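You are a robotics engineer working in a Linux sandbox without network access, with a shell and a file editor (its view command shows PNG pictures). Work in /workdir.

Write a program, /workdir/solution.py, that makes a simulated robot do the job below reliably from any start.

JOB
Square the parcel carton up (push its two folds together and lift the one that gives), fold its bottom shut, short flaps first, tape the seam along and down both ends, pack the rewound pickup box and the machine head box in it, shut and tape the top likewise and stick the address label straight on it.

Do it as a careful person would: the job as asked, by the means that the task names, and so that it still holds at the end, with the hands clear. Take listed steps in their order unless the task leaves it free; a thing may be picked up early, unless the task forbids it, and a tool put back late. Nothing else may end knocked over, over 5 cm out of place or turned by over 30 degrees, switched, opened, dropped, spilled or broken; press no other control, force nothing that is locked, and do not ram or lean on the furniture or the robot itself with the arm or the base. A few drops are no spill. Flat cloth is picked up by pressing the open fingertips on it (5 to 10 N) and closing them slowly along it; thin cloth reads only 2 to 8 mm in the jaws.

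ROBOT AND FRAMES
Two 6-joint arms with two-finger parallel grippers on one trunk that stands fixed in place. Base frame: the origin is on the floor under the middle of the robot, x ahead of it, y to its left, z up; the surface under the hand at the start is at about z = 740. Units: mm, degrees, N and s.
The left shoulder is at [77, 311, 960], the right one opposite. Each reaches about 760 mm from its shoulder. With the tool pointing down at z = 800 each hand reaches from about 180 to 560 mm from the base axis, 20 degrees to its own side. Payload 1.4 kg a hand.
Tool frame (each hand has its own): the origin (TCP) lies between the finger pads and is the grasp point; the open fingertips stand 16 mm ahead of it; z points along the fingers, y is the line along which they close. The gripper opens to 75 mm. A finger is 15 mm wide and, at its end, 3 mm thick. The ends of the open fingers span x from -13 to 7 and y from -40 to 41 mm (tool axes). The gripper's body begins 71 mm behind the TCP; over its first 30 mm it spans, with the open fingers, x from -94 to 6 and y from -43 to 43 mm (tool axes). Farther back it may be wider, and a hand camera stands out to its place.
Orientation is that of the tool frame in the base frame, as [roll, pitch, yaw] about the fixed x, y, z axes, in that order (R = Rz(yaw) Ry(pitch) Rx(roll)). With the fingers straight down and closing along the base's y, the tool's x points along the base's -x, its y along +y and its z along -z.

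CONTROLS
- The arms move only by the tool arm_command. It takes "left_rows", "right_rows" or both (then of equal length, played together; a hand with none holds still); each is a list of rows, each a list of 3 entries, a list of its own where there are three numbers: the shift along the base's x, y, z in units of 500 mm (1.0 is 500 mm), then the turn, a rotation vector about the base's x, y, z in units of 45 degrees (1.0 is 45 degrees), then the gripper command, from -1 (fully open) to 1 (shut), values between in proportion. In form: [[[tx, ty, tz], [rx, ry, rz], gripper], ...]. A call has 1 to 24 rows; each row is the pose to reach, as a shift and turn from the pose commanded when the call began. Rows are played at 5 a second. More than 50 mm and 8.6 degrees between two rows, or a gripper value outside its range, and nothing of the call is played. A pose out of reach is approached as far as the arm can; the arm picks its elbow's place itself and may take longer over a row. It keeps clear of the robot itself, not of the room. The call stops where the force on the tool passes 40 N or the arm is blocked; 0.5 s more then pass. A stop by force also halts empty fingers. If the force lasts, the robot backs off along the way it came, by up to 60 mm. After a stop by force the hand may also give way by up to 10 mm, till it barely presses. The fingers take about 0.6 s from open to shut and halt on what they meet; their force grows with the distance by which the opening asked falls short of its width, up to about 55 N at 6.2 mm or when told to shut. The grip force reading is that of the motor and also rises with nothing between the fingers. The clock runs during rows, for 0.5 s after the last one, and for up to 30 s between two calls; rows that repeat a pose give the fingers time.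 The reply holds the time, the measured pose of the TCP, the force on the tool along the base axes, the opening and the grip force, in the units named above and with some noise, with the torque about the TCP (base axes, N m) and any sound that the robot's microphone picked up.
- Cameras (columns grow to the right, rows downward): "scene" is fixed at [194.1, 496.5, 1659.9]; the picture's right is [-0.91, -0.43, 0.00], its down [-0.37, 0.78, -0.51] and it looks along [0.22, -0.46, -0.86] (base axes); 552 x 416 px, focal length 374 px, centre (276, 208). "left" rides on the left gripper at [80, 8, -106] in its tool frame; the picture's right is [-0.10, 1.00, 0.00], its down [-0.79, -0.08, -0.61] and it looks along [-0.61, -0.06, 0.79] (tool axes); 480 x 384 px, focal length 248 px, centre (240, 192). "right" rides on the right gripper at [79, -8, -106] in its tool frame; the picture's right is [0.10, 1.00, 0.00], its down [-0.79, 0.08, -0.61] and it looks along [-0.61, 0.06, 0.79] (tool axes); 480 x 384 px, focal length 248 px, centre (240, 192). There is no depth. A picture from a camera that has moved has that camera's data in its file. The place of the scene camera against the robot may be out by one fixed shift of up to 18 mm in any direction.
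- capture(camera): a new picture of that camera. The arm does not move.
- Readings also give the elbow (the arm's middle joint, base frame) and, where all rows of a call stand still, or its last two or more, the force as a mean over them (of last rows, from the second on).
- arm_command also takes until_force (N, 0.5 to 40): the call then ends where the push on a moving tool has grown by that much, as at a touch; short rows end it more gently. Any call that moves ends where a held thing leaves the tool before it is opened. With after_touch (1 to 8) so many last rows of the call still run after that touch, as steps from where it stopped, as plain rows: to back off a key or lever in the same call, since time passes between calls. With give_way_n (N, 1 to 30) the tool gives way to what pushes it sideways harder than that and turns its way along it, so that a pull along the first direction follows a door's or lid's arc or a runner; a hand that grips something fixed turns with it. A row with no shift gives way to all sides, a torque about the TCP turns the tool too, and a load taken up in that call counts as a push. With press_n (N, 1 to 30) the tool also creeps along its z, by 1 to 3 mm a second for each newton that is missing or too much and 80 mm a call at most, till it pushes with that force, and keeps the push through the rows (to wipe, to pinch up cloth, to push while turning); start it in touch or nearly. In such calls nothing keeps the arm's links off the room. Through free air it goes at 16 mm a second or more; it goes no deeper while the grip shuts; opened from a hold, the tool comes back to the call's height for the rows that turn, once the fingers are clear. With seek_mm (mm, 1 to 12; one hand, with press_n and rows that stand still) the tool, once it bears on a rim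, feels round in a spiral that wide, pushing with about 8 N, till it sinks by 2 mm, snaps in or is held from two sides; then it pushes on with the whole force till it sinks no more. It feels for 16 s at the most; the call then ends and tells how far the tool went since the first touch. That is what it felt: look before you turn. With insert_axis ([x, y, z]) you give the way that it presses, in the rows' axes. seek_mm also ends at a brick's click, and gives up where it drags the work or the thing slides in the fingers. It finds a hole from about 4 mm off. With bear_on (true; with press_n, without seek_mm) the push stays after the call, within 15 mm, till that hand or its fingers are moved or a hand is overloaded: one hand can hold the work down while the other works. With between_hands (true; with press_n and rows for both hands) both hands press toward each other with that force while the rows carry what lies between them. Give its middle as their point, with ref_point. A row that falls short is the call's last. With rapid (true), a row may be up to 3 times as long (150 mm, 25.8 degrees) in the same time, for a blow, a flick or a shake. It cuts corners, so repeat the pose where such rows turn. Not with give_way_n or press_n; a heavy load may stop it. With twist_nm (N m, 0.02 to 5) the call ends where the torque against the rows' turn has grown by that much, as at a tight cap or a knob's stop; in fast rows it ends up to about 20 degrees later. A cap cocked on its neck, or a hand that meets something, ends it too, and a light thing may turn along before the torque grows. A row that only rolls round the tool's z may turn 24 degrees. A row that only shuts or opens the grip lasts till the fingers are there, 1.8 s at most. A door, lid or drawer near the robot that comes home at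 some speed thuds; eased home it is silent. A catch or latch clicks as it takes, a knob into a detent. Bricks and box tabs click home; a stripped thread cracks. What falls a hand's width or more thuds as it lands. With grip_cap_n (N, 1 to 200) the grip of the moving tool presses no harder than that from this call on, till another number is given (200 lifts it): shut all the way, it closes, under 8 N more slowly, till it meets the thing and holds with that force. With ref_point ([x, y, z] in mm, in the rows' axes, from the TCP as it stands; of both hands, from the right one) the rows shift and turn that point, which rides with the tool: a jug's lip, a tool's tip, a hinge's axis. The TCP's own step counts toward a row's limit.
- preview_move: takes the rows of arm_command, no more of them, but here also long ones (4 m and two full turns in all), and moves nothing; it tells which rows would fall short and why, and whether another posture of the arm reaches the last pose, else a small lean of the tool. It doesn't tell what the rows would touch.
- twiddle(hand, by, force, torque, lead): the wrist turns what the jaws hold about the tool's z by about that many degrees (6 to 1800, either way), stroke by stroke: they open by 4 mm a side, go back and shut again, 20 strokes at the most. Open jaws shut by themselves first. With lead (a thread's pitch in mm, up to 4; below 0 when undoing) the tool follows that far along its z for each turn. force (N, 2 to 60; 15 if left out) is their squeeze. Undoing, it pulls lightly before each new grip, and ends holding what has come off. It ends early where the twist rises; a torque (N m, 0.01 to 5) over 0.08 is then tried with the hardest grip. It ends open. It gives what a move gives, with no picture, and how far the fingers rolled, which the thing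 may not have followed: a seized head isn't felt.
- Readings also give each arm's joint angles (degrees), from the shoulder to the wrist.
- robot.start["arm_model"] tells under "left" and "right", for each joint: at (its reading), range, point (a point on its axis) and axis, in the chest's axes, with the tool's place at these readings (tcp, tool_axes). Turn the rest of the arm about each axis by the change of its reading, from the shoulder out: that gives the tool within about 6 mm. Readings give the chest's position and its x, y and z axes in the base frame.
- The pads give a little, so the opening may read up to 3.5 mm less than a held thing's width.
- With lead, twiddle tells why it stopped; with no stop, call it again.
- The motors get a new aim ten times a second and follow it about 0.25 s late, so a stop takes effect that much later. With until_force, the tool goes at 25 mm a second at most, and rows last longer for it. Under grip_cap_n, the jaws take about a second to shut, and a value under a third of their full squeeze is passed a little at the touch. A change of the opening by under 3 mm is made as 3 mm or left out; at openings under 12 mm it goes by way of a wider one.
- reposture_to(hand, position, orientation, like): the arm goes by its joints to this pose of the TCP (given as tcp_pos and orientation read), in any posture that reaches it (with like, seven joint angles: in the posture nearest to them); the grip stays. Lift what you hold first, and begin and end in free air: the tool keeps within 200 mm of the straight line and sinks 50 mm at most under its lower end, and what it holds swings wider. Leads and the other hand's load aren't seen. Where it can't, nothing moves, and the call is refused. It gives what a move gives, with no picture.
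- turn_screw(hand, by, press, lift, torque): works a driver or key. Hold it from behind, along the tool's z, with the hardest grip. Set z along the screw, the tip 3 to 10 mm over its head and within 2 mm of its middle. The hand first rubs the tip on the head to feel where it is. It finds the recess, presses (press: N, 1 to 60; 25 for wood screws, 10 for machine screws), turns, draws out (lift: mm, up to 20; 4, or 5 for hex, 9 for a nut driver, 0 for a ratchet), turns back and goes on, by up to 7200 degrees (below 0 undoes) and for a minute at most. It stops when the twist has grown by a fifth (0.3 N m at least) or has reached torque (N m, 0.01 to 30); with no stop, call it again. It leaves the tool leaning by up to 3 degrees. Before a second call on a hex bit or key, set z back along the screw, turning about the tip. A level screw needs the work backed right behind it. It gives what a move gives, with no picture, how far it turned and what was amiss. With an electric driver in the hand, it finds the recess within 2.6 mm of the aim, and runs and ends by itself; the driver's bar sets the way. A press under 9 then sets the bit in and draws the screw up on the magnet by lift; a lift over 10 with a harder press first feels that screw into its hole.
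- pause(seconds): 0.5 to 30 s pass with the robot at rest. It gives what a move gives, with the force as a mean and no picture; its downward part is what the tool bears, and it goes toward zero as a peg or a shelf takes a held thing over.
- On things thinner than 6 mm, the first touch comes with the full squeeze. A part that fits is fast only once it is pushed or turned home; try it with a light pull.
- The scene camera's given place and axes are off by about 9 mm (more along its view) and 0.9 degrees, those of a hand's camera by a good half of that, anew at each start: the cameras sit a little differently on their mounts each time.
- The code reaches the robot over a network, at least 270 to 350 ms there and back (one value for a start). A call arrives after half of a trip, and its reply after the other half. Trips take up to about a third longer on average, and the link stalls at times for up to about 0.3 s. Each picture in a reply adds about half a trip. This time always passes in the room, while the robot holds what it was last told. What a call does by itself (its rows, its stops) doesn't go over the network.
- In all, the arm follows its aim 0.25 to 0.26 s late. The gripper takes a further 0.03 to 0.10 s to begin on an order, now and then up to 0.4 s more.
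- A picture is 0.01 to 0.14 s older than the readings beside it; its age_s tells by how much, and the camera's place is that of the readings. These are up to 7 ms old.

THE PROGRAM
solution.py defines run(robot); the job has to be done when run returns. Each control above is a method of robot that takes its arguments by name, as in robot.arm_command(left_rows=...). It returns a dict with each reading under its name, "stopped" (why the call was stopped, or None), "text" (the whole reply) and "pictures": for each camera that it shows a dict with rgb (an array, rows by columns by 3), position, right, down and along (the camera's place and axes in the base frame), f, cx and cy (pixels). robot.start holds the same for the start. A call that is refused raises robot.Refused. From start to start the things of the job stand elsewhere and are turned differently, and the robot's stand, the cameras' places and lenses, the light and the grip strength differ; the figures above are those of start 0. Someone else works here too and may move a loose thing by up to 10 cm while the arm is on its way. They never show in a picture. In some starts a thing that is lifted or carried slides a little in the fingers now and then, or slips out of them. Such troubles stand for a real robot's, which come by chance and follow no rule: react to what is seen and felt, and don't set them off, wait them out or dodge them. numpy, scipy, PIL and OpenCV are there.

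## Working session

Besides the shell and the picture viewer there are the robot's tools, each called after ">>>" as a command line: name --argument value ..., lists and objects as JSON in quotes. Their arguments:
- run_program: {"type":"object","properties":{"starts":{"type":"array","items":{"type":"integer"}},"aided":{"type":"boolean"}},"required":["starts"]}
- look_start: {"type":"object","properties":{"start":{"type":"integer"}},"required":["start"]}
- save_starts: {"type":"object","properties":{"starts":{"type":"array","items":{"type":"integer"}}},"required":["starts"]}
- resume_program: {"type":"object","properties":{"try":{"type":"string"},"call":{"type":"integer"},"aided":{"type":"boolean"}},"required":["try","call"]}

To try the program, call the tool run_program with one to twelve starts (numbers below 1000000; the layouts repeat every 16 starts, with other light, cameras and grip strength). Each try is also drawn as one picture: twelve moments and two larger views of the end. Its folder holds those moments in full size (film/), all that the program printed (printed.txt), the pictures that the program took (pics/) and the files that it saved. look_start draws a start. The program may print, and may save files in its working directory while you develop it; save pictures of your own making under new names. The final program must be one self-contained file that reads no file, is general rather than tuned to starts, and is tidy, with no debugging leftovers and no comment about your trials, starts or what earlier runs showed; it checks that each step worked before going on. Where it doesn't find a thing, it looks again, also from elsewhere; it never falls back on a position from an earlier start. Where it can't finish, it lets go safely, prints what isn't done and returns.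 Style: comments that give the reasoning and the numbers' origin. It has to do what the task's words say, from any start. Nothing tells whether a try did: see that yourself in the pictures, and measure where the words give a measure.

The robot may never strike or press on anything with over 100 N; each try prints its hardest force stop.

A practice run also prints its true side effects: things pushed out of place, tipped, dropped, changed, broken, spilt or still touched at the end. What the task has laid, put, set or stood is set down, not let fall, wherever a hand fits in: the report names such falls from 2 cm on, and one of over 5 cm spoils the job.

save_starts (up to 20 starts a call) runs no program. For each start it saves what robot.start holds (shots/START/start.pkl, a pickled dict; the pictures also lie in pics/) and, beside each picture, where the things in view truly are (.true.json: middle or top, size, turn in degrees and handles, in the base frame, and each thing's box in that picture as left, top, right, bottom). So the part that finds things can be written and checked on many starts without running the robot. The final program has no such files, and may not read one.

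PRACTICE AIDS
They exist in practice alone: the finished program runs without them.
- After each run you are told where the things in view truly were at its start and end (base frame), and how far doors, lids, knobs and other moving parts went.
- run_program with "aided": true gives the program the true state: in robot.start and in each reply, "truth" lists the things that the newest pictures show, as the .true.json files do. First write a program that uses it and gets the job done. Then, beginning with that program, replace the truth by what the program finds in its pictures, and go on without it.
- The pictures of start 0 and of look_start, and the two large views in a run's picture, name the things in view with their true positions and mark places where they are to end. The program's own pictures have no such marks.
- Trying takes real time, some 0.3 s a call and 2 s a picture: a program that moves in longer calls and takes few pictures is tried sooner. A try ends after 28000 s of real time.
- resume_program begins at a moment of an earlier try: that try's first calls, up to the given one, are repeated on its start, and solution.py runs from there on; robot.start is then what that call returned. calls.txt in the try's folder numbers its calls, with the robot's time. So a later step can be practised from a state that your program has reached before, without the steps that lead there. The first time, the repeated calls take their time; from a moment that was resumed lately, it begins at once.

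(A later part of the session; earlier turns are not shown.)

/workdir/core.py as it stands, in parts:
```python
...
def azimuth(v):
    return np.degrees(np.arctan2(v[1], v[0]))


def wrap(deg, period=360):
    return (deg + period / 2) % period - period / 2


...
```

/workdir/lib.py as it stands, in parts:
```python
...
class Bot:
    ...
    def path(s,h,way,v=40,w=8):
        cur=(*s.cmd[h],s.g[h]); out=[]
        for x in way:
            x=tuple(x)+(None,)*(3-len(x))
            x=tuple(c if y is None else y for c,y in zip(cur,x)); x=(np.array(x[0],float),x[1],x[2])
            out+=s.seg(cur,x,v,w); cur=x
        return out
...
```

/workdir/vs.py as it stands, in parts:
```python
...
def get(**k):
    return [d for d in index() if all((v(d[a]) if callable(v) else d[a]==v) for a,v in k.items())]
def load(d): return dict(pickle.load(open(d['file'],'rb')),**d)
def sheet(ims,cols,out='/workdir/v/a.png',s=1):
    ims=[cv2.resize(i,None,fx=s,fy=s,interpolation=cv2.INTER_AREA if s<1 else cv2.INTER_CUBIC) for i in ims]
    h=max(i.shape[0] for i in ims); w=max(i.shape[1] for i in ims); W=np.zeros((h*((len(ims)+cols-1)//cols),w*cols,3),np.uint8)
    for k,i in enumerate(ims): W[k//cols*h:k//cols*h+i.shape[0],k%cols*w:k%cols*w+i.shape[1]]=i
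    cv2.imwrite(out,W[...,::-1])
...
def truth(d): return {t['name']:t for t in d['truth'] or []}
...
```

```bash
cd /workdir; cat plan.py; cat aided.py; grep -n "label" eyes.py; sed -n '/^def label_faces/,/^def /p' eyes.py; sed -n '/^def feeder_faces/,/^def /p' eyes.py
```

```text
from eyes import *


# ---------------------------------------------------------------- planning

class Trouble(Exception):
    """A step didn't work."""


class Moved(Trouble):
    """A thing isn't where it was."""


class Planner(Arms):
    """Chooses among ways of doing a thing by the room that they leave, and travels round what is known."""

    def __init__(self, robot):
        super().__init__(robot)
        self.things = {}  # name: the boxes that it takes up
        self.carries = {h: None for h in HANDS}  # balls round what a hand holds, in its axes
        self.eye = np.array(robot.start['pictures']['scene']['position']) if 'scene' in robot.start['pictures'] else None

    def room(self, *skip):
        return BODY + [box for name, boxes in self.things.items() if name not in skip for box in boxes]

    def arm(self, hand, *ways):
        """The arm at these ways, or where it is; the robot's own guard wants 40 mm between the hands."""
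        return [box for way in ways or [self.want[hand]] for box in grown(arm_boxes(hand, *way[:3]), 12)]

    def rate(self, hand, paths, boxes, touched=(), held=None):
        """The least of joint margin and clearance along each path. Only the fingertips may come
        near the touched boxes, which are given for all ways of a path at once or for each one."""
        p, R = (np.array([[way[i] for way in path] for path in paths]) for i in (0, 1))
        score = 1.5 * ik(hand, p, R)[1].min(1)
        able = score > 0
        for k, way in enumerate(paths[0]):
            P, radii, _ = arm_balls(hand, p[able, k], R[able, k], way.opening)
            palm = np.r_[hand_points(hand, 0)[0][:, 2] < -30, [True] * 6]
            near = touched[k] if touched and isinstance(touched[0], list) else touched
            gap = np.minimum(clearance(P, radii, boxes, -1e3), clearance(P[:, palm], radii[palm], near) + 4)
            if held is not None:
                load = p[able, k, None] + held[0] @ np.swapaxes(R[able, k], 1, 2)
                gap = np.minimum(gap, clearance(load, held[1], boxes, -1e3))
            score[able] = np.minimum(score[able], gap)
        return score

    def plan(self, hand, path, options, boxes, touched=(), cost=None, held=None, then=()):
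        """The option whose path has the most room; beyond 22 mm (15 degrees) only its cost counts."""
        score = self.rate(hand, [path(*option) for option in options], boxes, touched, held)
        merit = (np.minimum(score, 22) + .02 * np.minimum(score, 50) + 3 * np.minimum(score - 4, 0)
                 - [cost(*option) if cost else 0 for option in options])
        ranked = np.argsort(-merit)[:8]
        best = next((i for i in ranked if self.reaches(hand, path(*options[i]), then)), ranked[0])
        self.planned(hand, path, options[best], score[best])
        return options[best]

    def planned(self, hand, path, option, score):
        if score < -6:
            raise Trouble(f'the {hand} hand finds no room for {path.__name__}')

    def go(self, hand, way, *skip):
        """Through free air, round everything that is known."""
        way = fill(self.want[hand], way)
        for _ in range(3):
            last = self.want[hand]
            ends = [ik(hand, w.p, w.R)[0] for w in (last, way)]
            route = find_route(hand, *ends, max(last.opening, way.opening),
                               self.room(*skip) + self.arm(OTHER[hand]), self.carries[hand])
            if route is None:
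                break
            route = np.vstack([route[1:-1:2], route[-1:]])
            if not self.play({hand: [Way(p, R, way.opening, FREE) for p, R in zip(*fk(hand, route))]}):
                return
        raise Trouble(f'the {hand} hand finds no free way')

    def play(self, paths):
        stopped = super().play(paths)
        if stopped and stopped != 'out of reach':
            raise Trouble(stopped)
        return stopped

    def against(self, hand, ways, step=8):
        """Plays ways while the other hand, which holds the carton, takes up their level force."""
        rows, hold = self.line(hand, ways, step, 5), self.want[OTHER[hand]]
        holds = [hold._replace(push=hold.push + wrench(-w.push[:3] * V(1, 1, 0), (w.p - hold.p) * V(1, 1, 0)))
                 for w in rows]
        stopped = self.play({hand: rows, OTHER[hand]: holds})
        self.want[OTHER[hand]] = hold
        return stopped

    def park(self, hand, *points, ways=()):
        """Takes a hand out of the scene camera's sight of these points, and off these ways of the other one."""
        side, now = 1 if hand == 'left' else -1, ik(hand, *self.want[hand][:2])[0]
        rays = np.array([unit(point - self.eye) for point in points])

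        def parking(az, out, up, tilt):
            return [Way(BASE[hand] + heading(side * az) * out + Z * up, tool(side * az, tilt), 75)]

        def cost(*option):
            way = parking(*option)[0]
            P, radii, _ = arm_balls(hand, way.p, way.R, 75)
            gap = np.linalg.norm(np.cross(P[:, None] - self.eye, rays), axis=-1).min(1) - radii
            return np.maximum(40 - gap, 0).sum() / 10 + np.abs(ik(hand, way.p, way.R)[0] - now).max() / 15

        options = [(az, *rest) for az in range(-10, 81, 10) for rest in [(215, 10, 0), (260, 50, 10)]]
        boxes = self.room() + grown(self.arm(OTHER[hand], *ways), 25)
        self.go(hand, parking(*self.plan(hand, parking, options, boxes, cost=cost))[0])
"""dev: the job with logs, checkpoints and recorded pictures; the truth, if given, is only compared"""
import os, pickle, glob, time, json, traceback, re
from job import *
from vs import true_places, true_carton
np.set_printoptions(precision=0, suppress=True, linewidth=220)
def I(v): return '['+' '.join(f'{x:.0f}' for x in v)+']'
class Stop(BaseException): pass
class Shadow(Job):
    said={}; n=0; clock=0; step='survey'; until=None; t0=0
    def __init__(s,robot):
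        s.truth={t['name']:t for t in robot.start.get('truth') or []}; s.seen={}; super().__init__(robot)
    def call(s,name,**k):
        s.n+=1; r=super().call(name,**k); s.clock=r.get('time',s.clock)
        for t in r.get('truth') or []: s.truth[t['name']]=t; s.seen[t['name']]=s.n
        if name=='arm_command':
            x=[l for l in r['text'].split('\n') if not l.startswith(('left_','right_','chest','time','left joints','right joints','stops so far'))]
            if len(x)==1 and set(re.findall(r'\w+',x[0]))=={'heard','rip'}: s.rip=True
            elif x or r['stopped']: s.say(f'  #{s.n} !',' '.join(x)[:200] or r['stopped'])
        if name=='capture':
            cam=k['camera']; d=dict(pic=r['pictures'][cam],cam=cam,tag=s.__dict__.pop('tag','view'),step=s.step,n=s.n,pose={h:s.pose(h) for h in HANDS},reading={h:s.reading(h) for h in HANDS},opening={h:s.opening(h) for h in HANDS},truth=r.get('truth'),
               state=copy.deepcopy({k:v for k,v in s.__dict__.items() if k not in('robot','reply','truth','seen','said')}))
            os.makedirs('rec',exist_ok=True); pickle.dump(d,open(f'rec/{s.n:04d}.pkl','wb'))
        return r
    def say(s,*a):
        with open('log.txt','a') as f: print(*a,file=f)
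    def brief(s):
        T=s.truth; t=T.get('parcel carton',{})
        a=' '.join(f"{n[14]}{n.split()[3][0].upper()}={x['now']:.0f}" for n,x in sorted(T.items()) if n.startswith('parcel carton ') and 'now' in x and not n.endswith(('back wall','right wall')) and abs(x['now'])>2.5)
        i=T.get('parcel carton inside',{})
        a+=' RIP'*s.__dict__.pop('rip',False)
        return f"{a} in{I(i.get('top',[]))} y{i.get('yaw',0):.0f} t{t.get('tilt',0):.0f}"
    def note(s,tag,*more):
        word=tag.split()[0]; fresh=word in s.shots and s.truth
        for c in s.shots.get(word,()) if fresh else (): s.tag=tag; s.call('capture',camera=c)
        s.say(f"#{s.n} t{s.reply['time']:.0f} {tag}",*[I(m) if isinstance(m,np.ndarray) else m for m in more],*[f"{h[0]}:e{I(s.error(h)[0])}F{I(s.exerted(h))}o{s.opening(h):.0f}" for h in HANDS if s.want[h] is not s.said.get(h) and tag!='roll'],'| '+s.brief() if fresh else 'RIP'*s.__dict__.pop('rip',False)); s.said=dict(s.want)
    shots={k:('scene',) for k in('flattened','latched','folded','shut','hanging','lifted','laid','over','peeled','released')}
    def planned(s,hand,path,option,score):
        if path.__name__!='parking' or score<8: s.say('   plan',hand,path.__name__,tuple(x if isinstance(x,str) else int(x) for x in option if not isinstance(x,Pose)),round(score))
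        super().planned(hand,path,option,score)
    def sighted(s,name,f):
        T={n:t for n,t in s.truth.items() if s.seen.get(n,0)>s.n-4}; e=''
        try:
            if name=='tape':
                g=s.truth['red tape gun']; c=np.array(g['centre'],float); d=np.array(g['handles'][0])-c; H=s.held_gun(); G=exp(np.degrees(cross(unit(H.R@V(-89,-17,0)),unit(d))))@H.R
                t=true_carton(s.truth,s.carton); e='true %.0f'%((c+G@V(142,-51.5,0)-H.p-V(*(t[:2]-s.carton.c[:2]),0))@H.R[:,2])
            else:
                t=true_carton(T,s.postures()[0][0]) if name=='carton' and s.fix is not None else true_places(T)[name]
                e=f.values-t; e[2]=wrap(e[2],180); e='err'+I(e if name!='carton' or f.values[4:].any() and abs(f.values[4:]).max()>1 else e[:4])
        except Exception: pass
        if s.fix is not None or not sure(f,20): s.say(f"   see #{s.n} {name} {len(f.views)}v {I(f.values)} {e} o{f.outline:.2f} i{f.inside:.2f} s{f.seen:.2f}"+(f" e{f.error[:2].max():.0f}" if f.error[:2].max()>3 else ''))
    def begin(s,step):
        s.step=step[0].__name__+''.join(' '+a.split()[0] for a in step[1:] if isinstance(a,str))+str(s.taped+1)
        d=dict(s.__dict__); d.pop('robot'); d['reply']={k:v for k,v in s.reply.items() if k!='pictures'}; d['next']=(step[0].__name__,*step[1:])
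        pickle.dump(d,open(f"ck_{s.step.replace(' ','_')}_{s.n}_t{s.clock:.2f}.pkl",'wb'))
        s.say(f"== {s.step} call {s.n} t{s.reply['time']:.0f} real {time.time()-s.t0:.0f} |",s.brief())
        if s.step==s.until: raise Stop
    def troubled(s,t):
        tb=[f'{x.name}:{x.lineno}' for x in traceback.extract_tb(t.__traceback__)[1:] if x.name not in('play','move','move_both')]
        s.say('  TROUBLE',str(t)[:110],'@',' '.join(tb))
def main(robot,cls=Shadow,**attrs):
    resumed=robot.start.get('time',1)>=.01; b=cls.__new__(cls) if resumed else cls(robot); first=None
    if resumed:
        k=os.getcwd().split('_')[-1]; T=robot.start['time']; f=min(sorted(glob.glob(f"/workdir/runs/*_{k}/ck_*.pkl"),key=os.path.getmtime)[::-1],key=lambda f:round(abs(float(f.split('_t')[-1][:-4])-T),2))
        Job.__init__(b,robot); ck=pickle.load(open(f,'rb')); ck.setdefault('checked',ck['taped']); b.__dict__.update(ck); b.robot=robot; b.until=None; first=(getattr(b,b.next[0]),*b.next[1:]); b.say('resumed',f)
    b.__dict__.update(attrs); b.t0=time.time()
    try:
        if not resumed:
            b.survey(); b.choose_spot(); b.say('spot',I(b.spot),'edge',round(b.edge))
            try:
                P=true_places(b.truth); b.say('survey err',*[f"{n.split()[0]}{I(V(*(b.whereabouts(n).p[:2]-P[n][:2]),wrap(azimuth(b.whereabouts(n).R[:,0])-P[n][2],180)))}" for n in P if n not in('board','leaflet')])
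            except Exception: pass
        b.work(first); b.say('DONE t',b.reply['time'],b.brief()); print('done')
    except Stop: pass
    except Exception as e:
        b.say('FAILED',traceback.format_exc()[-500:] if not isinstance(e,Trouble) else e); print('failed in',b.step)
    b.say('bias',*[np.round(b.bias[h][:9],1).tolist() for h in HANDS])
    return b
96:def label_faces(z, x, y, yaw):
97:    return prism(placed(x, y, z, yaw), oblong(-57, 57, -38, 38), 0, 0, 'white', 'label')
102:            + label_faces(TABLE + 87, x, y, yaw))
def label_faces(z, x, y, yaw):
    return prism(placed(x, y, z, yaw), oblong(-57, 57, -38, 38), 0, 0, 'white', 'label')


def feeder_faces(x, y, yaw):
def feeder_faces(x, y, yaw):
    return (prism(placed(x, y, TABLE + 87, yaw), oblong(-33, 85, -60, 60), -75, -1, 'black', 'feeder')
            + label_faces(TABLE + 87, x, y, yaw))


def board_faces(x, y, yaw):
```

```bash
cd /workdir; for d in runs/09[123]_*; do echo "$d: $(grep -c TROUBLE $d/log.txt) $(grep -E '^(DONE|FAILED)' $d/log.txt | cut -c1-80) | $(grep -A3 '== stick_label' $d/log.txt | grep plan | head -1 | cut -c1-120)"; done; ls runs/093_start96 runs/093_start96/film
```

```text
runs/091_start18: 2  | 
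runs/091_start46: 0  | 
runs/092_start100: 5 FAILED tape does not succeed | 
runs/092_start101: 4 FAILED pack does not succeed | 
runs/092_start102: 7 FAILED stand_up does not succeed | 
runs/092_start104: 9 FAILED tape does not succeed | 
runs/092_start105: 7 FAILED tape does not succeed | 
runs/092_start106: 1 DONE t 1398.1 bB=90 bT=90 fB=90 fT=90 lB=90 lT=90 lW=90 rB=90 rT=90 in[351 -116  |    plan right swinging (30, 20, 90) 15
runs/092_start108: 10 FAILED tape does not succeed | 
runs/092_start109: 0 DONE t 1344.1 bB=90 bT=90 fB=90 fT=90 lB=90 lT=90 lW=89 rB=90 rT=90 in[437 -125  |    plan left labelling (30, 70, -90, 40, -1, 180) 16
runs/092_start111: 5 FAILED stand_up does not succeed | 
runs/092_start96: 4 FAILED pack does not succeed | 
runs/092_start97: 1 FAILED ile "/workdir/aided.py", line 13, in call |    plan right swinging (30, 20, 90) 10
runs/092_start98: 15 FAILED regroup does not succeed | 
runs/093_start96: 1 DONE t 1363.3 bB=90 bT=90 fB=90 fT=90 lB=90 lT=90 lW=90 rB=90 rT=90 in[386 -150  |    plan right labelling (-90, 70, 90, 0, 1, 0) 7
runs/093_start96:
calls.txt
ck_check_strip3_560_t1155.30.pkl
ck_flare_far2_423_t863.70.pkl
ck_fold_short_left2_439_t890.50.pkl
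ck_fold_short_right2_452_t919.60.pkl
ck_move_gun3_574_t1181.10.pkl
ck_pack_machine2_351_t736.00.pkl
ck_pack_rewound2_378_t783.00.pkl
ck_pack_rewound2_396_t816.00.pkl
ck_press_label3_615_t1259.20.pkl
ck_shut2_465_t947.50.pkl
ck_stick_label3_588_t1206.10.pkl
ck_stick_label3_595_t1222.10.pkl
ck_tape2_504_t1033.60.pkl
film
film.png
log.txt
pics
printed.txt
rec
solution.py

runs/093_start96/film:
00_0s.png
01_108s.png
02_218s.png
03_547s.png
04_816s.png
05_900s.png
06_978s.png
07_1052s.png
08_1189s.png
09_1241s.png
10_1259s.png
11_1364s.png
```

```bash
cd /workdir; sed -n '/== stick_label/,$p' runs/093_start96/log.txt | cut -c1-230; echo; for s in 106 109 97; do echo "--- $s"; sed -n '/== stick_label/,$p' runs/092_start$s/log.txt | cut -c1-230 | head -16; done; cat v26.py; cat vs.py | head -40
```

```text
== stick_label3 call 588 t1206 real 1233 | bB=90 bT=90 fB=90 fT=90 lB=90 lT=90 lW=90 rB=90 rT=90 in[386 -150 748] y-50 t90
   plan right labelling (-90, 70, 90, 0, 1, 0) 7
   see #595 feeder 2v [436 148 -186] err[-2 8 -0] o0.56 i0.62 s0.51
   see #595 feeder 2v [436 148 -186] err[-2 8 -0] o0.56 i0.62 s0.51
  TROUBLE the feeder has been moved @ stick_label:1066 confirm:347
== stick_label3 call 595 t1222 real 1260 | bB=90 bT=90 fB=90 fT=90 lB=90 lT=90 lW=90 rB=90 rT=90 in[386 -150 748] y-50 t90
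   plan right labelling (-90, 58, 90, 0, -1, 0) 9
   see #601 feeder 2v [432 152 168] err[-6 12 -6] o0.61 i0.67 s0.54
   see #601 feeder 2v [432 152 168] err[-6 12 -6] o0.61 i0.67 s0.54
#602 t1234 at label l:e[1 -1 1]F[0 0 -1]o75 r:e[-1 -2 3]F[0 1 -1]o30 
#606 t1240 peeled r:e[-1 -3 1]F[-0 0 -1]o0 | bB=90 bT=90 fB=90 fT=90 lB=90 lT=90 lW=90 rB=90 rT=90 in[386 -150 748] y-50 t90
#609 t1250 over r:e[-1 -0 -2]F[0 -0 0]o0 | bB=90 bT=90 fB=90 fT=90 lB=90 lT=90 lW=90 rB=90 rT=90 in[386 -150 748] y-50 t90
#611 t1254 laid r:e[-0 -0 1]F[1 1 -1]o0 | bB=90 bT=90 fB=90 fT=90 lB=90 lT=90 lW=90 rB=90 rT=90 in[386 -150 748] y-50 t90
#615 t1259 released r:e[-1 -1 -3]F[-1 -1 1]o14 | bB=90 bT=90 fB=90 fT=90 lB=90 lT=90 lW=90 rB=90 rT=90 in[386 -150 748] y-50 t90
== press_label3 call 615 t1259 real 1348 | bB=90 bT=90 fB=90 fT=90 lB=90 lT=90 lW=90 rB=90 rT=90 in[386 -150 748] y-50 t90
   see #620 label 1v [451 19 186]  o0.32 i0.71 s1.00 e28
   plan right viewing (0, 80, 340, 60) 25
   see #625 label 2v [446 18 185]  o0.13 i0.34 s1.00 e15
   plan left viewing (0, 70, 380, 300) 30
   see #633 label 3v [336 -110 130]  o0.33 i0.32 s0.65
   plan right viewing (40, 70, 380, 105) 25
   see #641 label 4v [333 -107 117]  o0.35 i0.46 s0.62
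   plan left viewing (-30, 70, 380, 30) 22
   see #648 label 4v [323 -133 207]  o0.72 i0.70 s0.79
   plan right dabbing (60, 15, 90) 47
#654 t1354 labelled l:e[1 1 2]F[0 -1 -0]o0 r:e[-3 -3 -4]F[-0 -0 1]o0 
   see #659 carton 1v [383 -143 130 91 90 90 90 90]  o0.91 i0.96 s1.00
DONE t 1363.3 bB=90 bT=90 fB=90 fT=90 lB=90 lT=90 lW=90 rB=90 rT=90 in[386 -150 748] y-50 t90
bias [0.2, 0.2, 0.0, 1.7, 1.4, 2.7, 1.0, -0.3, 0.7] [0.2, 0.2, -0.2, -0.8, -0.1, -0.3, -5.8, 6.5, 0.4]

--- 106
== stick_label3 call 598 t1258 real 2011 | bB=90 bT=90 fB=90 fT=90 lB=90 lT=90 lW=90 rB=90 rT=90 in[351 -116 748] y-50 t90
   plan right swinging (30, 20, 90) 15
   see #603 carton 2v [355 -121 130 90 90 90 90 89]  o0.88 i0.81 s0.59
   plan left parking (0, 260, 50, 10) 22
   plan right parking (70, 215, 10, 0) 22
   see #611 carton 1v [399 -98 107 90 90 90 90 89]  o0.87 i0.80 s1.00
   plan right swinging (0, 20, -90) 32
   see #616 carton 2v [399 -98 107 90 90 90 90 89]  o0.86 i0.78 s0.57
   plan left parking (0, 260, 50, 10) 22
   plan right parking (70, 215, 10, 0) 22
   see #624 carton 1v [441 -91 85 89 90 90 90 89]  o0.88 i0.76 s1.00
   plan left labelling (75, 70, -90, 0, 1, 180) 12
   plan right parking (70, 215, 10, 0) 22
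   see #631 feeder 2v [460 208 -146] err[4 -2 1] o0.66 i0.71 s0.56
#632 t1332 at label l:e[-1 2 -3]F[2 -1 -0]o30 r:e[-0 -3 -1]F[0 0 1]o75 
#636 t1338 peeled l:e[-1 -2 3]F[-1 1 -0]o0 | bB=90 bT=90 fB=90 fT=90 lB=90 lT=90 lW=90 rB=90 rT=90 in[351 -116 748] y-50 t90
--- 109
== stick_label3 call 603 t1263 real 2093 | bB=90 bT=90 fB=90 fT=90 lB=90 lT=90 lW=89 rB=90 rT=90 in[437 -125 748] y-46 t90
   plan left labelling (30, 70, -90, 40, -1, 180) 16
   plan right parking (-10, 260, 50, 10) 22
   see #610 feeder 2v [559 230 -90] err[-2 3 -0] o0.64 i0.66 s0.94
#611 t1282 at label l:e[-1 1 -0]F[1 -1 -0]o30 r:e[2 0 -2]F[-0 -0 1]o75 
#615 t1288 peeled l:e[2 0 2]F[-0 0 0]o0 | bB=90 bT=90 fB=90 fT=90 lB=90 lT=90 lW=89 rB=90 rT=90 in[437 -125 748] y-46 t90
#619 t1304 over l:e[-0 -1 3]F[1 -1 -0]o0 | bB=90 bT=90 fB=90 fT=90 lB=90 lT=90 lW=89 rB=90 rT=90 in[437 -125 748] y-46 t90
#621 t1309 laid l:e[2 -2 6]F[-0 0 -0]o0 | bB=90 bT=90 fB=90 fT=90 lB=90 lT=90 lW=89 rB=90 rT=90 in[437 -125 748] y-46 t90
#625 t1314 released l:e[1 1 -3]F[-2 1 0]o14 | bB=90 bT=90 fB=90 fT=90 lB=90 lT=90 lW=89 rB=90 rT=90 in[437 -125 748] y-46 t90
   plan left dabbing (-60, 30, -90) 38
#631 t1337 labelled l:e[1 2 -7]F[-1 1 2]o0 
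   plan left parking (-10, 260, 50, 10) 22
   plan right parking (10, 260, 50, 10) 22
   see #636 carton 1v [433 -125 134 90 90 90 90 90]  o0.85 i0.65 s1.00
DONE t 1344.1 bB=90 bT=90 fB=90 fT=90 lB=90 lT=90 lW=89 rB=90 rT=90 in[437 -125 748] y-46 t90
bias [0.3, 0.2, 0.1, 1.1, -1.3, 0.1, 1.1, 5.0, 1.6] [-0.2, 0.1, 0.1, -0.6, 0.8, -0.0, -5.7, -0.3, 0.8]
--- 97
== stick_label3 call 626 t1291 real 2191 | bB=90 bT=90 fB=90 fT=90 lB=90 lT=90 lW=90 rB=90 rT=90 in[364 -253 748] y-60 t90
   plan right swinging (30, 20, 90) 10
   see #631 carton 2v [358 -245 121 90 90 90 90 89]  o0.85 i0.88 s0.76
   plan left parking (-10, 260, 50, 10) 22
   plan right parking (20, 260, 50, 10) 22
   see #638 carton 1v [402 -227 97 91 90 90 90 89]  o0.88 i0.92 s1.00
   plan left labelling (45, 58, -90, 0, -1, 180) 15
   plan right parking (20, 260, 50, 10) 22
   see #644 feeder 2v [365 67 -148] err[-2 10 0] o0.68 i0.52 s0.73
#645 t1333 at label l:e[0 1 -3]F[0 -0 0]o31 r:e[1 2 -0]F[-0 -0 0]o75 
#649 t1339 peeled l:e[-1 -3 3]F[0 1 -0]o0 | bB=90 bT=90 fB=90 fT=90 lB=90 lT=90 lW=90 rB=90 rT=90 in[364 -253 748] y-60 t90
#652 t1351 over l:e[1 1 -5]F[-1 1 1]o0 | bB=90 bT=90 fB=90 fT=90 lB=90 lT=90 lW=90 rB=90 rT=90 in[364 -253 748] y-60 t90
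#654 t1356 laid l:e[1 -2 5]F[1 -1 -1]o0 | bB=90 bT=90 fB=90 fT=90 lB=90 lT=90 lW=90 rB=90 rT=90 in[364 -253 748] y-60 t90
#658 t1361 released l:e[-1 1 -5]F[-1 2 1]o14 | bB=90 bT=90 fB=90 fT=90 lB=90 lT=90 lW=90 rB=90 rT=90 in[364 -253 748] y-60 t90
   plan left dabbing (-60, 45, 90) 26
FAILED ile "/workdir/aided.py", line 13, in call
import sys
from vs import *
def crop(f,r=90,size=400):
    d=pickle.load(open(f,'rb')); c=d['state']['carton']; p=d['pic']; im=p['rgb']
    if d['cam']!='scene': return cv2.resize(im,(size*5//4,size))
    P=c.top(30,0)-np.array(p['position']); u=p['cx']+p['f']*(P@p['right'])/(P@p['along']); v=p['cy']+p['f']*(P@p['down'])/(P@p['along'])
    M=np.array([[size/2/r,0,size/2-u*size/2/r],[0,size/2/r,size/2-v*size/2/r]]); return cv2.warpAffine(im,M,(size,size),flags=cv2.INTER_CUBIC)
if __name__=='__main__':
    sheet([crop(f'runs/{a.split(":")[0]}/rec/{int(a.split(":")[1]):04d}.pkl',70) for a in sys.argv[1:]],3)
"""dev: access to recorded pictures"""
import pickle,glob,os,numpy as np,cv2
import job; job.Carton.__new__.__defaults__=(0.,)
def recs(pat): return [dict(pickle.load(open(f,'rb')),file=f) for f in sorted(glob.glob(f'/workdir/runs/{pat}/rec/*.pkl'))]
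def index():
    out=[]
    old={d['file']:d for d in pickle.load(open('/workdir/v/index.pkl','rb'))} if os.path.exists('/workdir/v/index.pkl') else {}
    for f in sorted(glob.glob('/workdir/runs/*/rec/*.pkl')):
        if f in old: out.append(old[f]); continue
        try: d=pickle.load(open(f,'rb'))
        except Exception: continue
        r=f.split('/')[-3]; out.append(dict(file=f,run=int(r[:3]),k=int(r.split('start')[1]),cam=d['cam'],tag=d['tag'],step=d['step'],n=d['n']))
    pickle.dump(out,open('/workdir/v/index.pkl','wb')); return out
def get(**k):
    return [d for d in index() if all((v(d[a]) if callable(v) else d[a]==v) for a,v in k.items())]
def load(d): return dict(pickle.load(open(d['file'],'rb')),**d)
def sheet(ims,cols,out='/workdir/v/a.png',s=1):
    ims=[cv2.resize(i,None,fx=s,fy=s,interpolation=cv2.INTER_AREA if s<1 else cv2.INTER_CUBIC) for i in ims]
    h=max(i.shape[0] for i in ims); w=max(i.shape[1] for i in ims); W=np.zeros((h*((len(ims)+cols-1)//cols),w*cols,3),np.uint8)
    for k,i in enumerate(ims): W[k//cols*h:k//cols*h+i.shape[0],k%cols*w:k%cols*w+i.shape[1]]=i
    cv2.imwrite(out,W[...,::-1])
from eyes import *
def truth(d): return {t['name']:t for t in d['truth'] or []}
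def view(d,fix=None,arms=True):
    if d['cam']!='scene': v=View(d['pic'],(8,3))
    elif fix is None: v=View(d['pic'],(10,.6))
    else: v=View(d['pic'],(.1,.01),fix=fix)
    v.pic=d['pic']['rgb']
    if arms:
        for h in HANDS:
            if d['cam'] in ('scene',h): hide_arm(v,h,*d['pose'][h],d['opening'][h],d['cam']==h)
    return v
def drawn(v,faces,s=2,box=None,text='',pad=25):
    im=v.pic.copy(); im[v.open<.5]=im[v.open<.5]//2+np.uint8([0,0,70]); im=cv2.resize(im,None,fx=s,fy=s,interpolation=cv2.INTER_CUBIC)
    for F in faces:
        F=v.shows(F); e=v.edges(F,2*v.coarse) if F else None
        if e is None: continue
        w,n,o,sure,part,_=e; P=w@v.project(np.vstack([f.corners for f in F]))
        for p,nn,oo,ss in zip(P,n,o,sure):
            t=nn[::-1]*(1,-1)*2; a,b=(np.int32(((p+k*t)+.5)*s*16-8) for k in(-1,1)); cv2.line(im,tuple(map(int,a)),tuple(map(int,b)),(0,255,255) if ss>.2 and abs(oo)<1.2*v.coarse else (255,0,255),1,cv2.LINE_AA,4)
```

```bash
cd /workdir; export OMP_NUM_THREADS=1; ls runs/093_start96/rec | tail -22 | tr '\n' ' '; python - <<'E'
from vs import *
ims=[]
for n in (605,606,608,609,610,611,614,615,620):
    f=f'runs/093_start96/rec/{n:04d}.pkl'
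    if not os.path.exists(f): continue
    d=pickle.load(open(f,'rb')); T=truth(d)
    L=[t for k,t in T.items() if 'label' in k]
    print(n,d['cam'],d['tag'],[{k:v for k,v in t.items() if k not in('box',)} for t in L if 'feeder' not in t['name']])
    p=d['pic']; im=p['rgb']; P=d['pose']['right'][0]-np.array(p['position']); u=p['cx']+p['f']*(P@p['right'])/(P@p['along']); v=p['cy']+p['f']*(P@p['down'])/(P@p['along'])
    r=60; size=400
    M=np.array([[size/2/r,0,size/2-u*size/2/r],[0,size/2/r,size/2-v*size/2/r]]); ims.append(cv2.warpAffine(im,M,(size,size),flags=cv2.INTER_CUBIC))
sheet(ims,3)
E
```

```text
0560.pkl 0566.pkl 0570.pkl 0574.pkl 0577.pkl 0578.pkl 0587.pkl 0588.pkl 0594.pkl 0595.pkl 0600.pkl 0601.pkl 0606.pkl 0609.pkl 0611.pkl 0615.pkl 0620.pkl 0625.pkl 0633.pkl 0641.pkl 0648.pkl 0659.pkl 606 scene peeled [{'name': 'address label', 'centre': [495.0, 120.0, 902.0], 'size': [76.0, 114.0, 0.0], 'yaw': 84.0, 'tilt': 40, 'foot_top_z': [872.0, 932.0]}]
609 scene over [{'name': 'address label', 'centre': [390.0, -131.0, 910.0], 'size': [76.0, 114.0, 0.0], 'yaw': 48.0, 'tilt': 40, 'foot_top_z': [880.0, 940.0]}]
611 scene laid [{'name': 'address label', 'centre': [408.0, -134.0, 855.0], 'size': [76.0, 114.0, 0.0], 'yaw': 45.0, 'tilt': 9, 'foot_top_z': [845.0, 865.0]}]
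615 scene released [{'name': 'address label', 'centre': [379.0, -162.0, 883.0], 'size': [76.0, 114.0, 0.0], 'yaw': 48.0, 'tilt': 38, 'foot_top_z': [844.0, 922.0]}]
620 scene view [{'name': 'address label', 'centre': [299.0, -368.0, 959.0], 'size': [76.0, 114.0, 0.0], 'yaw': 39.0, 'tilt': 93, 'foot_top_z': [910.0, 1008.0]}]
```

View /workdir/v/a.png

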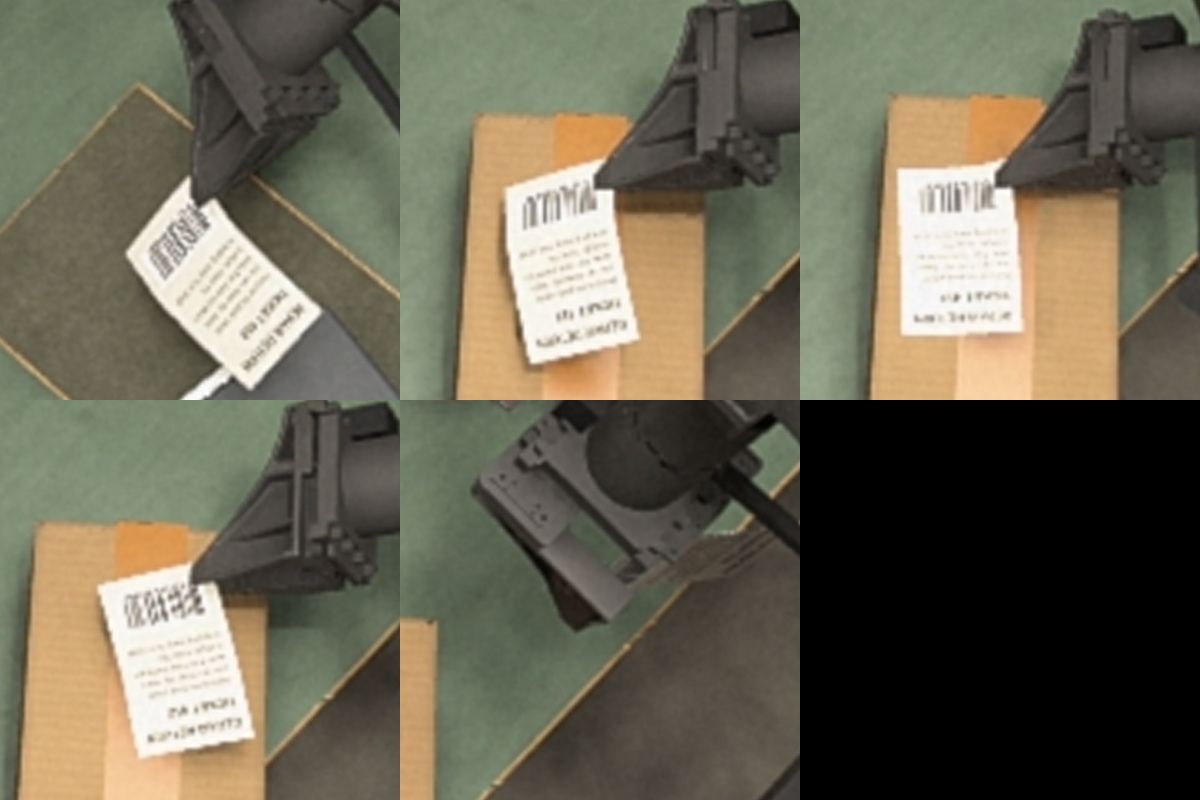

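```bash
cd /workdir; export OMP_NUM_THREADS=1; python - <<'E'
from vs import *
R=get(step=lambda s:'label' in s, cam='scene')
last=None
for d in R:
    if d['tag'].split()[0] not in ('peeled','over','laid','released') and 0: continue
    d=load(d); T=truth(d)
    L=T.get('address label'); c=T.get('parcel carton inside')
    if not L or not c: continue
    if d['tag'] in('laid','released') or d['tag']=='view' and L['centre'][2]<850 and L['centre'][2]>840:
        print(d['run'],d['k'],d['n'],d['tag'],L['centre'],L['foot_top_z'],'tilt',L['tilt'],'yawerr',wrap(L['yaw']-c['yaw']-90,180))
E
sed -n '/^def seek/,/^def [a-z_]*(/p' eyes.py; sed -n '/^def fit/,/^def [a-z_]*(/p' eyes.py;  sed -n '/^def prism/,/^def [a-z_]*(/p' eyes.py; sed -n 1,45p job.py
```

```text
def seek(views, model, guesses, z, middle, reach, spread, scenery=()):
    """The best fit of a thing that lies within reach of a point, from where each view suggests it."""
    found = []
    for view in views:
        first = view.search(model, guesses, z, middle, reach)[0]
        for start in view.search(model, guesses, z, first, 30)[:3 if len(views) < 2 else 2]:
            trial = [copy.copy(other) for other in views]
            for other in trial:
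                if other.coarse > 1:
                    other.align([*model(*start), *scenery])
            found.append(fit(trial, model, start, spread, None, scenery, (11, 7, 5, 4, 3, 2, 2)))
    return max(found, key=merit)


def merit(found):
def fit(views, model, start, spread, usual=None, scenery=(), reaches=(7, 5, 4, 3, 2, 2), trust=1):
    """Moves a model's values, and the cameras, till the edges lie on those in the pictures. The values
    may stray from the usual ones by about their spread. The scenery stays where it is."""
    def corners(faces):
        return np.vstack([face.corners for face in faces])

    values, usual, n = np.array(start, float), np.array(start if usual is None else usual, float), len(start)
    # The card's thickness and a picture's blur widen every outline alike: that is a camera's seventh value.
    prior = block_diag(*np.power(spread, -2.0), *[block_diag(view.trust, (.3 * view.coarse) ** -2) for view in views])
    outline, error = 0, np.array(spread, float)
    for reach in reaches:
        own, rows = model(*values), []
        nudged = [model(*values + e * .2) for e in np.eye(n)]
        for k, view in enumerate(views):
            shown = {id(face) for face in view.shows(own)}
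            mine, rest = [i for i, face in enumerate(own) if id(face) in shown], view.shows(scenery)
            faces = [own[i] for i in mine] + rest
            found = view.edges(faces, reach * view.coarse) if faces else None
            if found is None:
                continue
            weights, normals, offsets, sure, parting, _ = found
            points, now = corners(faces), view.project(corners(faces))
            moved = ([corners([other[i] for i in mine] + rest) for other in nudged] + [points - e * .2 for e in np.eye(3)]
                     + [view.camera.p + (points - view.camera.p) @ exp(e * .2) for e in np.eye(3)])
            J = np.zeros((len(offsets), len(prior)))
            J[:, np.r_[:n, n + 7 * k:n + 7 * k + 7]] = np.c_[
                np.array([((weights @ (view.project(P) - now)) * normals).sum(1) * 5 for P in moved]).T, parting]
            counts = parting & (weights[:, :sum(len(own[i].corners) for i in mine)].sum(1) > .5)
            rows.append((J / view.coarse, offsets / view.coarse, sure, counts))
        if not rows:
            break
        J, offsets, sure, counts = (np.concatenate(column) for column in zip(*rows))
        back, change = np.concatenate([usual - values, *[np.r_[view.usual - view.fix, 0] for view in views]]), 0 * prior[0]
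        for scale in np.geomspace(reach, reach / 4, 5):
            weight = trust * sure ** 2 / (1 + ((offsets - J @ change) / scale) ** 2) ** 2
            doubt = np.linalg.inv(J.T * weight @ J + prior)
            change = doubt @ (J.T * weight @ offsets + prior @ back)
        values += change[:n]
        for view, k in zip(views, range(n, len(change), 7)):
            view.correct(view.fix + change[k:k + 6])
            view.doubt = doubt[k:k + 6, k:k + 6]
        outline = ((sure > .2) & (abs(offsets - J @ change) < 1.2))[counts].sum() / max(counts.sum(), 8)
        error = np.sqrt(np.diag(doubt))[:n]
    right, shown, whole, score = np.sum([view.judge(model(*values), scenery) for view in views], 0)
    return Fit(values, error, outline, right / max(shown, 1), shown / max(whole, 1), score, views)


def seek(views, model, guesses, z, middle, reach, spread, scenery=()):
def prism(pose, outline, low, high, colour, patch):
    """Top and sides of an upright prism."""
    top, foot = (pose.p + np.c_[outline, np.full(len(outline), z)] @ pose.R.T for z in (high, low))
    sides = [np.array([top[i - 1], top[i], foot[i], foot[i - 1]]) for i in range(len(top) * (high > low))]
    return [Face(corners, colour, patch) for corners in [top] + sides]


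def oblong(x0, x1, y0, y1):
from watch import *


# ---------------------------------------------------------------- grips and ways

def handle_grip(lean, along, turn):
    """The hand in the gun's frame, its jaws across the handle."""
    return Pose(V(along, 34.5, 0), exp(-Y * lean) @ DOWN @ Rz(turn))


CARRYING, TAPING = [handle_grip(lean, -212, 0) for lean in (10, 20, 30)], handle_grip(22, -195, 180)


def box_grip(lean, roll, along, turn, aslant=0):
    """The hand in the frame of a box's top, its jaws across the box."""
    return Pose(heading(turn) * along - Z * 5, exp(X * aslant) @ tool(turn, lean, roll))


# Grips with which the hand, seen from above, is short enough for the carton.
PACKING_GRIPS = [(*grip, turn) for grip in [(16, 180, 0), (30, 0, 15), (38, 0, 22), (45, 0, 28)] for turn in (0, 180)]


def taping(carton, along, up, tilt):
    """The gun with its roller on the seam's line, its handle rising by tilt toward where it goes."""
    t = carton.R[:, 0]
    return Pose(carton.top(along, 0, up), frame(cross(Z, t), -t * cos(tilt) - Z * sin(tilt)))


def at_tip(point, R, force=0 * Z, opening=0, tip=TIP):
    """The way that brings this point of the tool to a place, where it exerts a force."""
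    return Way(point - R @ tip, R, opening, wrench(force, R @ tip))


def backed(way, by, opening=None):
    """The same way, drawn back along the fingers."""
    return Way(way.p - way.R[:, 2] * by, way.R, way.opening if opening is None else opening, FREE)


def raised(way, by, opening=None):
    return Way(way.p + Z * by, way.R, way.opening if opening is None else opening, FREE)


def fold_rise(flat, angle):
    """How far the right fold has swung when the walls stand at this angle; flat, they stand at 2 degrees."""
    return (flat.R[:, 0] * (cos(angle) - 1) + Z * max(sin(angle) - sin(2), 0)) * 150
```

```bash
cd /workdir; export OMP_NUM_THREADS=1; python - <<'E'
from vs import *
R=get(step=lambda s:'label' in s, cam='scene')
print(len(R))
for d in R:
    d=load(d); T=truth(d)
    L=T.get('address label'); c=T.get('parcel carton')
    if not L or not c: continue
    if d['tag'] in('over','laid','released') or d['tag']=='view' and L['centre'][2]<850 and L['centre'][2]>840:
        print(d['run'],d['k'],d['n'],d['tag'],L['centre'],L['foot_top_z'],'tilt',L['tilt'],'yawerr',wrap(L['yaw']-c['yaw'],90), 'vs own carton',round(wrap(L['yaw']-azimuth(d['state']['carton'].R[:,0]),90),1))
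E
```

```text
37
75 3 645 over [384.0, -149.0, 886.0] [845.0, 926.0] tilt 47 yawerr -1.0 vs own carton 0.0
75 3 647 laid [384.0, -156.0, 856.0] [845.0, 867.0] tilt 2 yawerr -1.0 vs own carton 0.0
75 3 651 released [382.0, -153.0, 845.0] [845.0, 846.0] tilt 0 yawerr -1.0 vs own carton 0.0
92 106 640 over [402.0, -94.0, 901.0] [869.0, 934.0] tilt 35 yawerr 1.0 vs own carton 1.1
92 106 642 laid [408.0, -86.0, 855.0] [845.0, 865.0] tilt 10 yawerr -2.0 vs own carton -1.9
92 106 646 released [406.0, -84.0, 846.0] [845.0, 847.0] tilt 2 yawerr -2.0 vs own carton -1.9
92 106 658 view [406.0, -84.0, 845.0] [845.0, 846.0] tilt 0 yawerr -2.0 vs own carton -1.9
92 109 619 over [434.0, -90.0, 904.0] [871.0, 938.0] tilt 34 yawerr 2.0 vs own carton 2.2
92 109 621 laid [434.0, -83.0, 854.0] [845.0, 864.0] tilt 9 yawerr 2.0 vs own carton 2.2
92 109 625 released [428.0, -79.0, 846.0] [845.0, 847.0] tilt 3 yawerr 2.0 vs own carton 2.2
92 109 636 view [428.0, -79.0, 846.0] [845.0, 846.0] tilt 0 yawerr 2.0 vs own carton 2.2
92 97 652 over [428.0, -241.0, 890.0] [845.0, 935.0] tilt 45 yawerr 9.0 vs own carton 9.1
92 97 654 laid [432.0, -238.0, 857.0] [845.0, 869.0] tilt 0 yawerr -2.0 vs own carton -2.9
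92 97 658 released [431.0, -237.0, 845.0] [845.0, 846.0] tilt 0 yawerr -2.0 vs own carton -2.9
93 96 609 over [390.0, -131.0, 910.0] [880.0, 940.0] tilt 40 yawerr 8.0 vs own carton 8.1
93 96 611 laid [408.0, -134.0, 855.0] [845.0, 865.0] tilt 9 yawerr 5.0 vs own carton 5.1
93 96 615 released [379.0, -162.0, 883.0] [844.0, 922.0] tilt 38 yawerr 8.0 vs own carton 8.1
```

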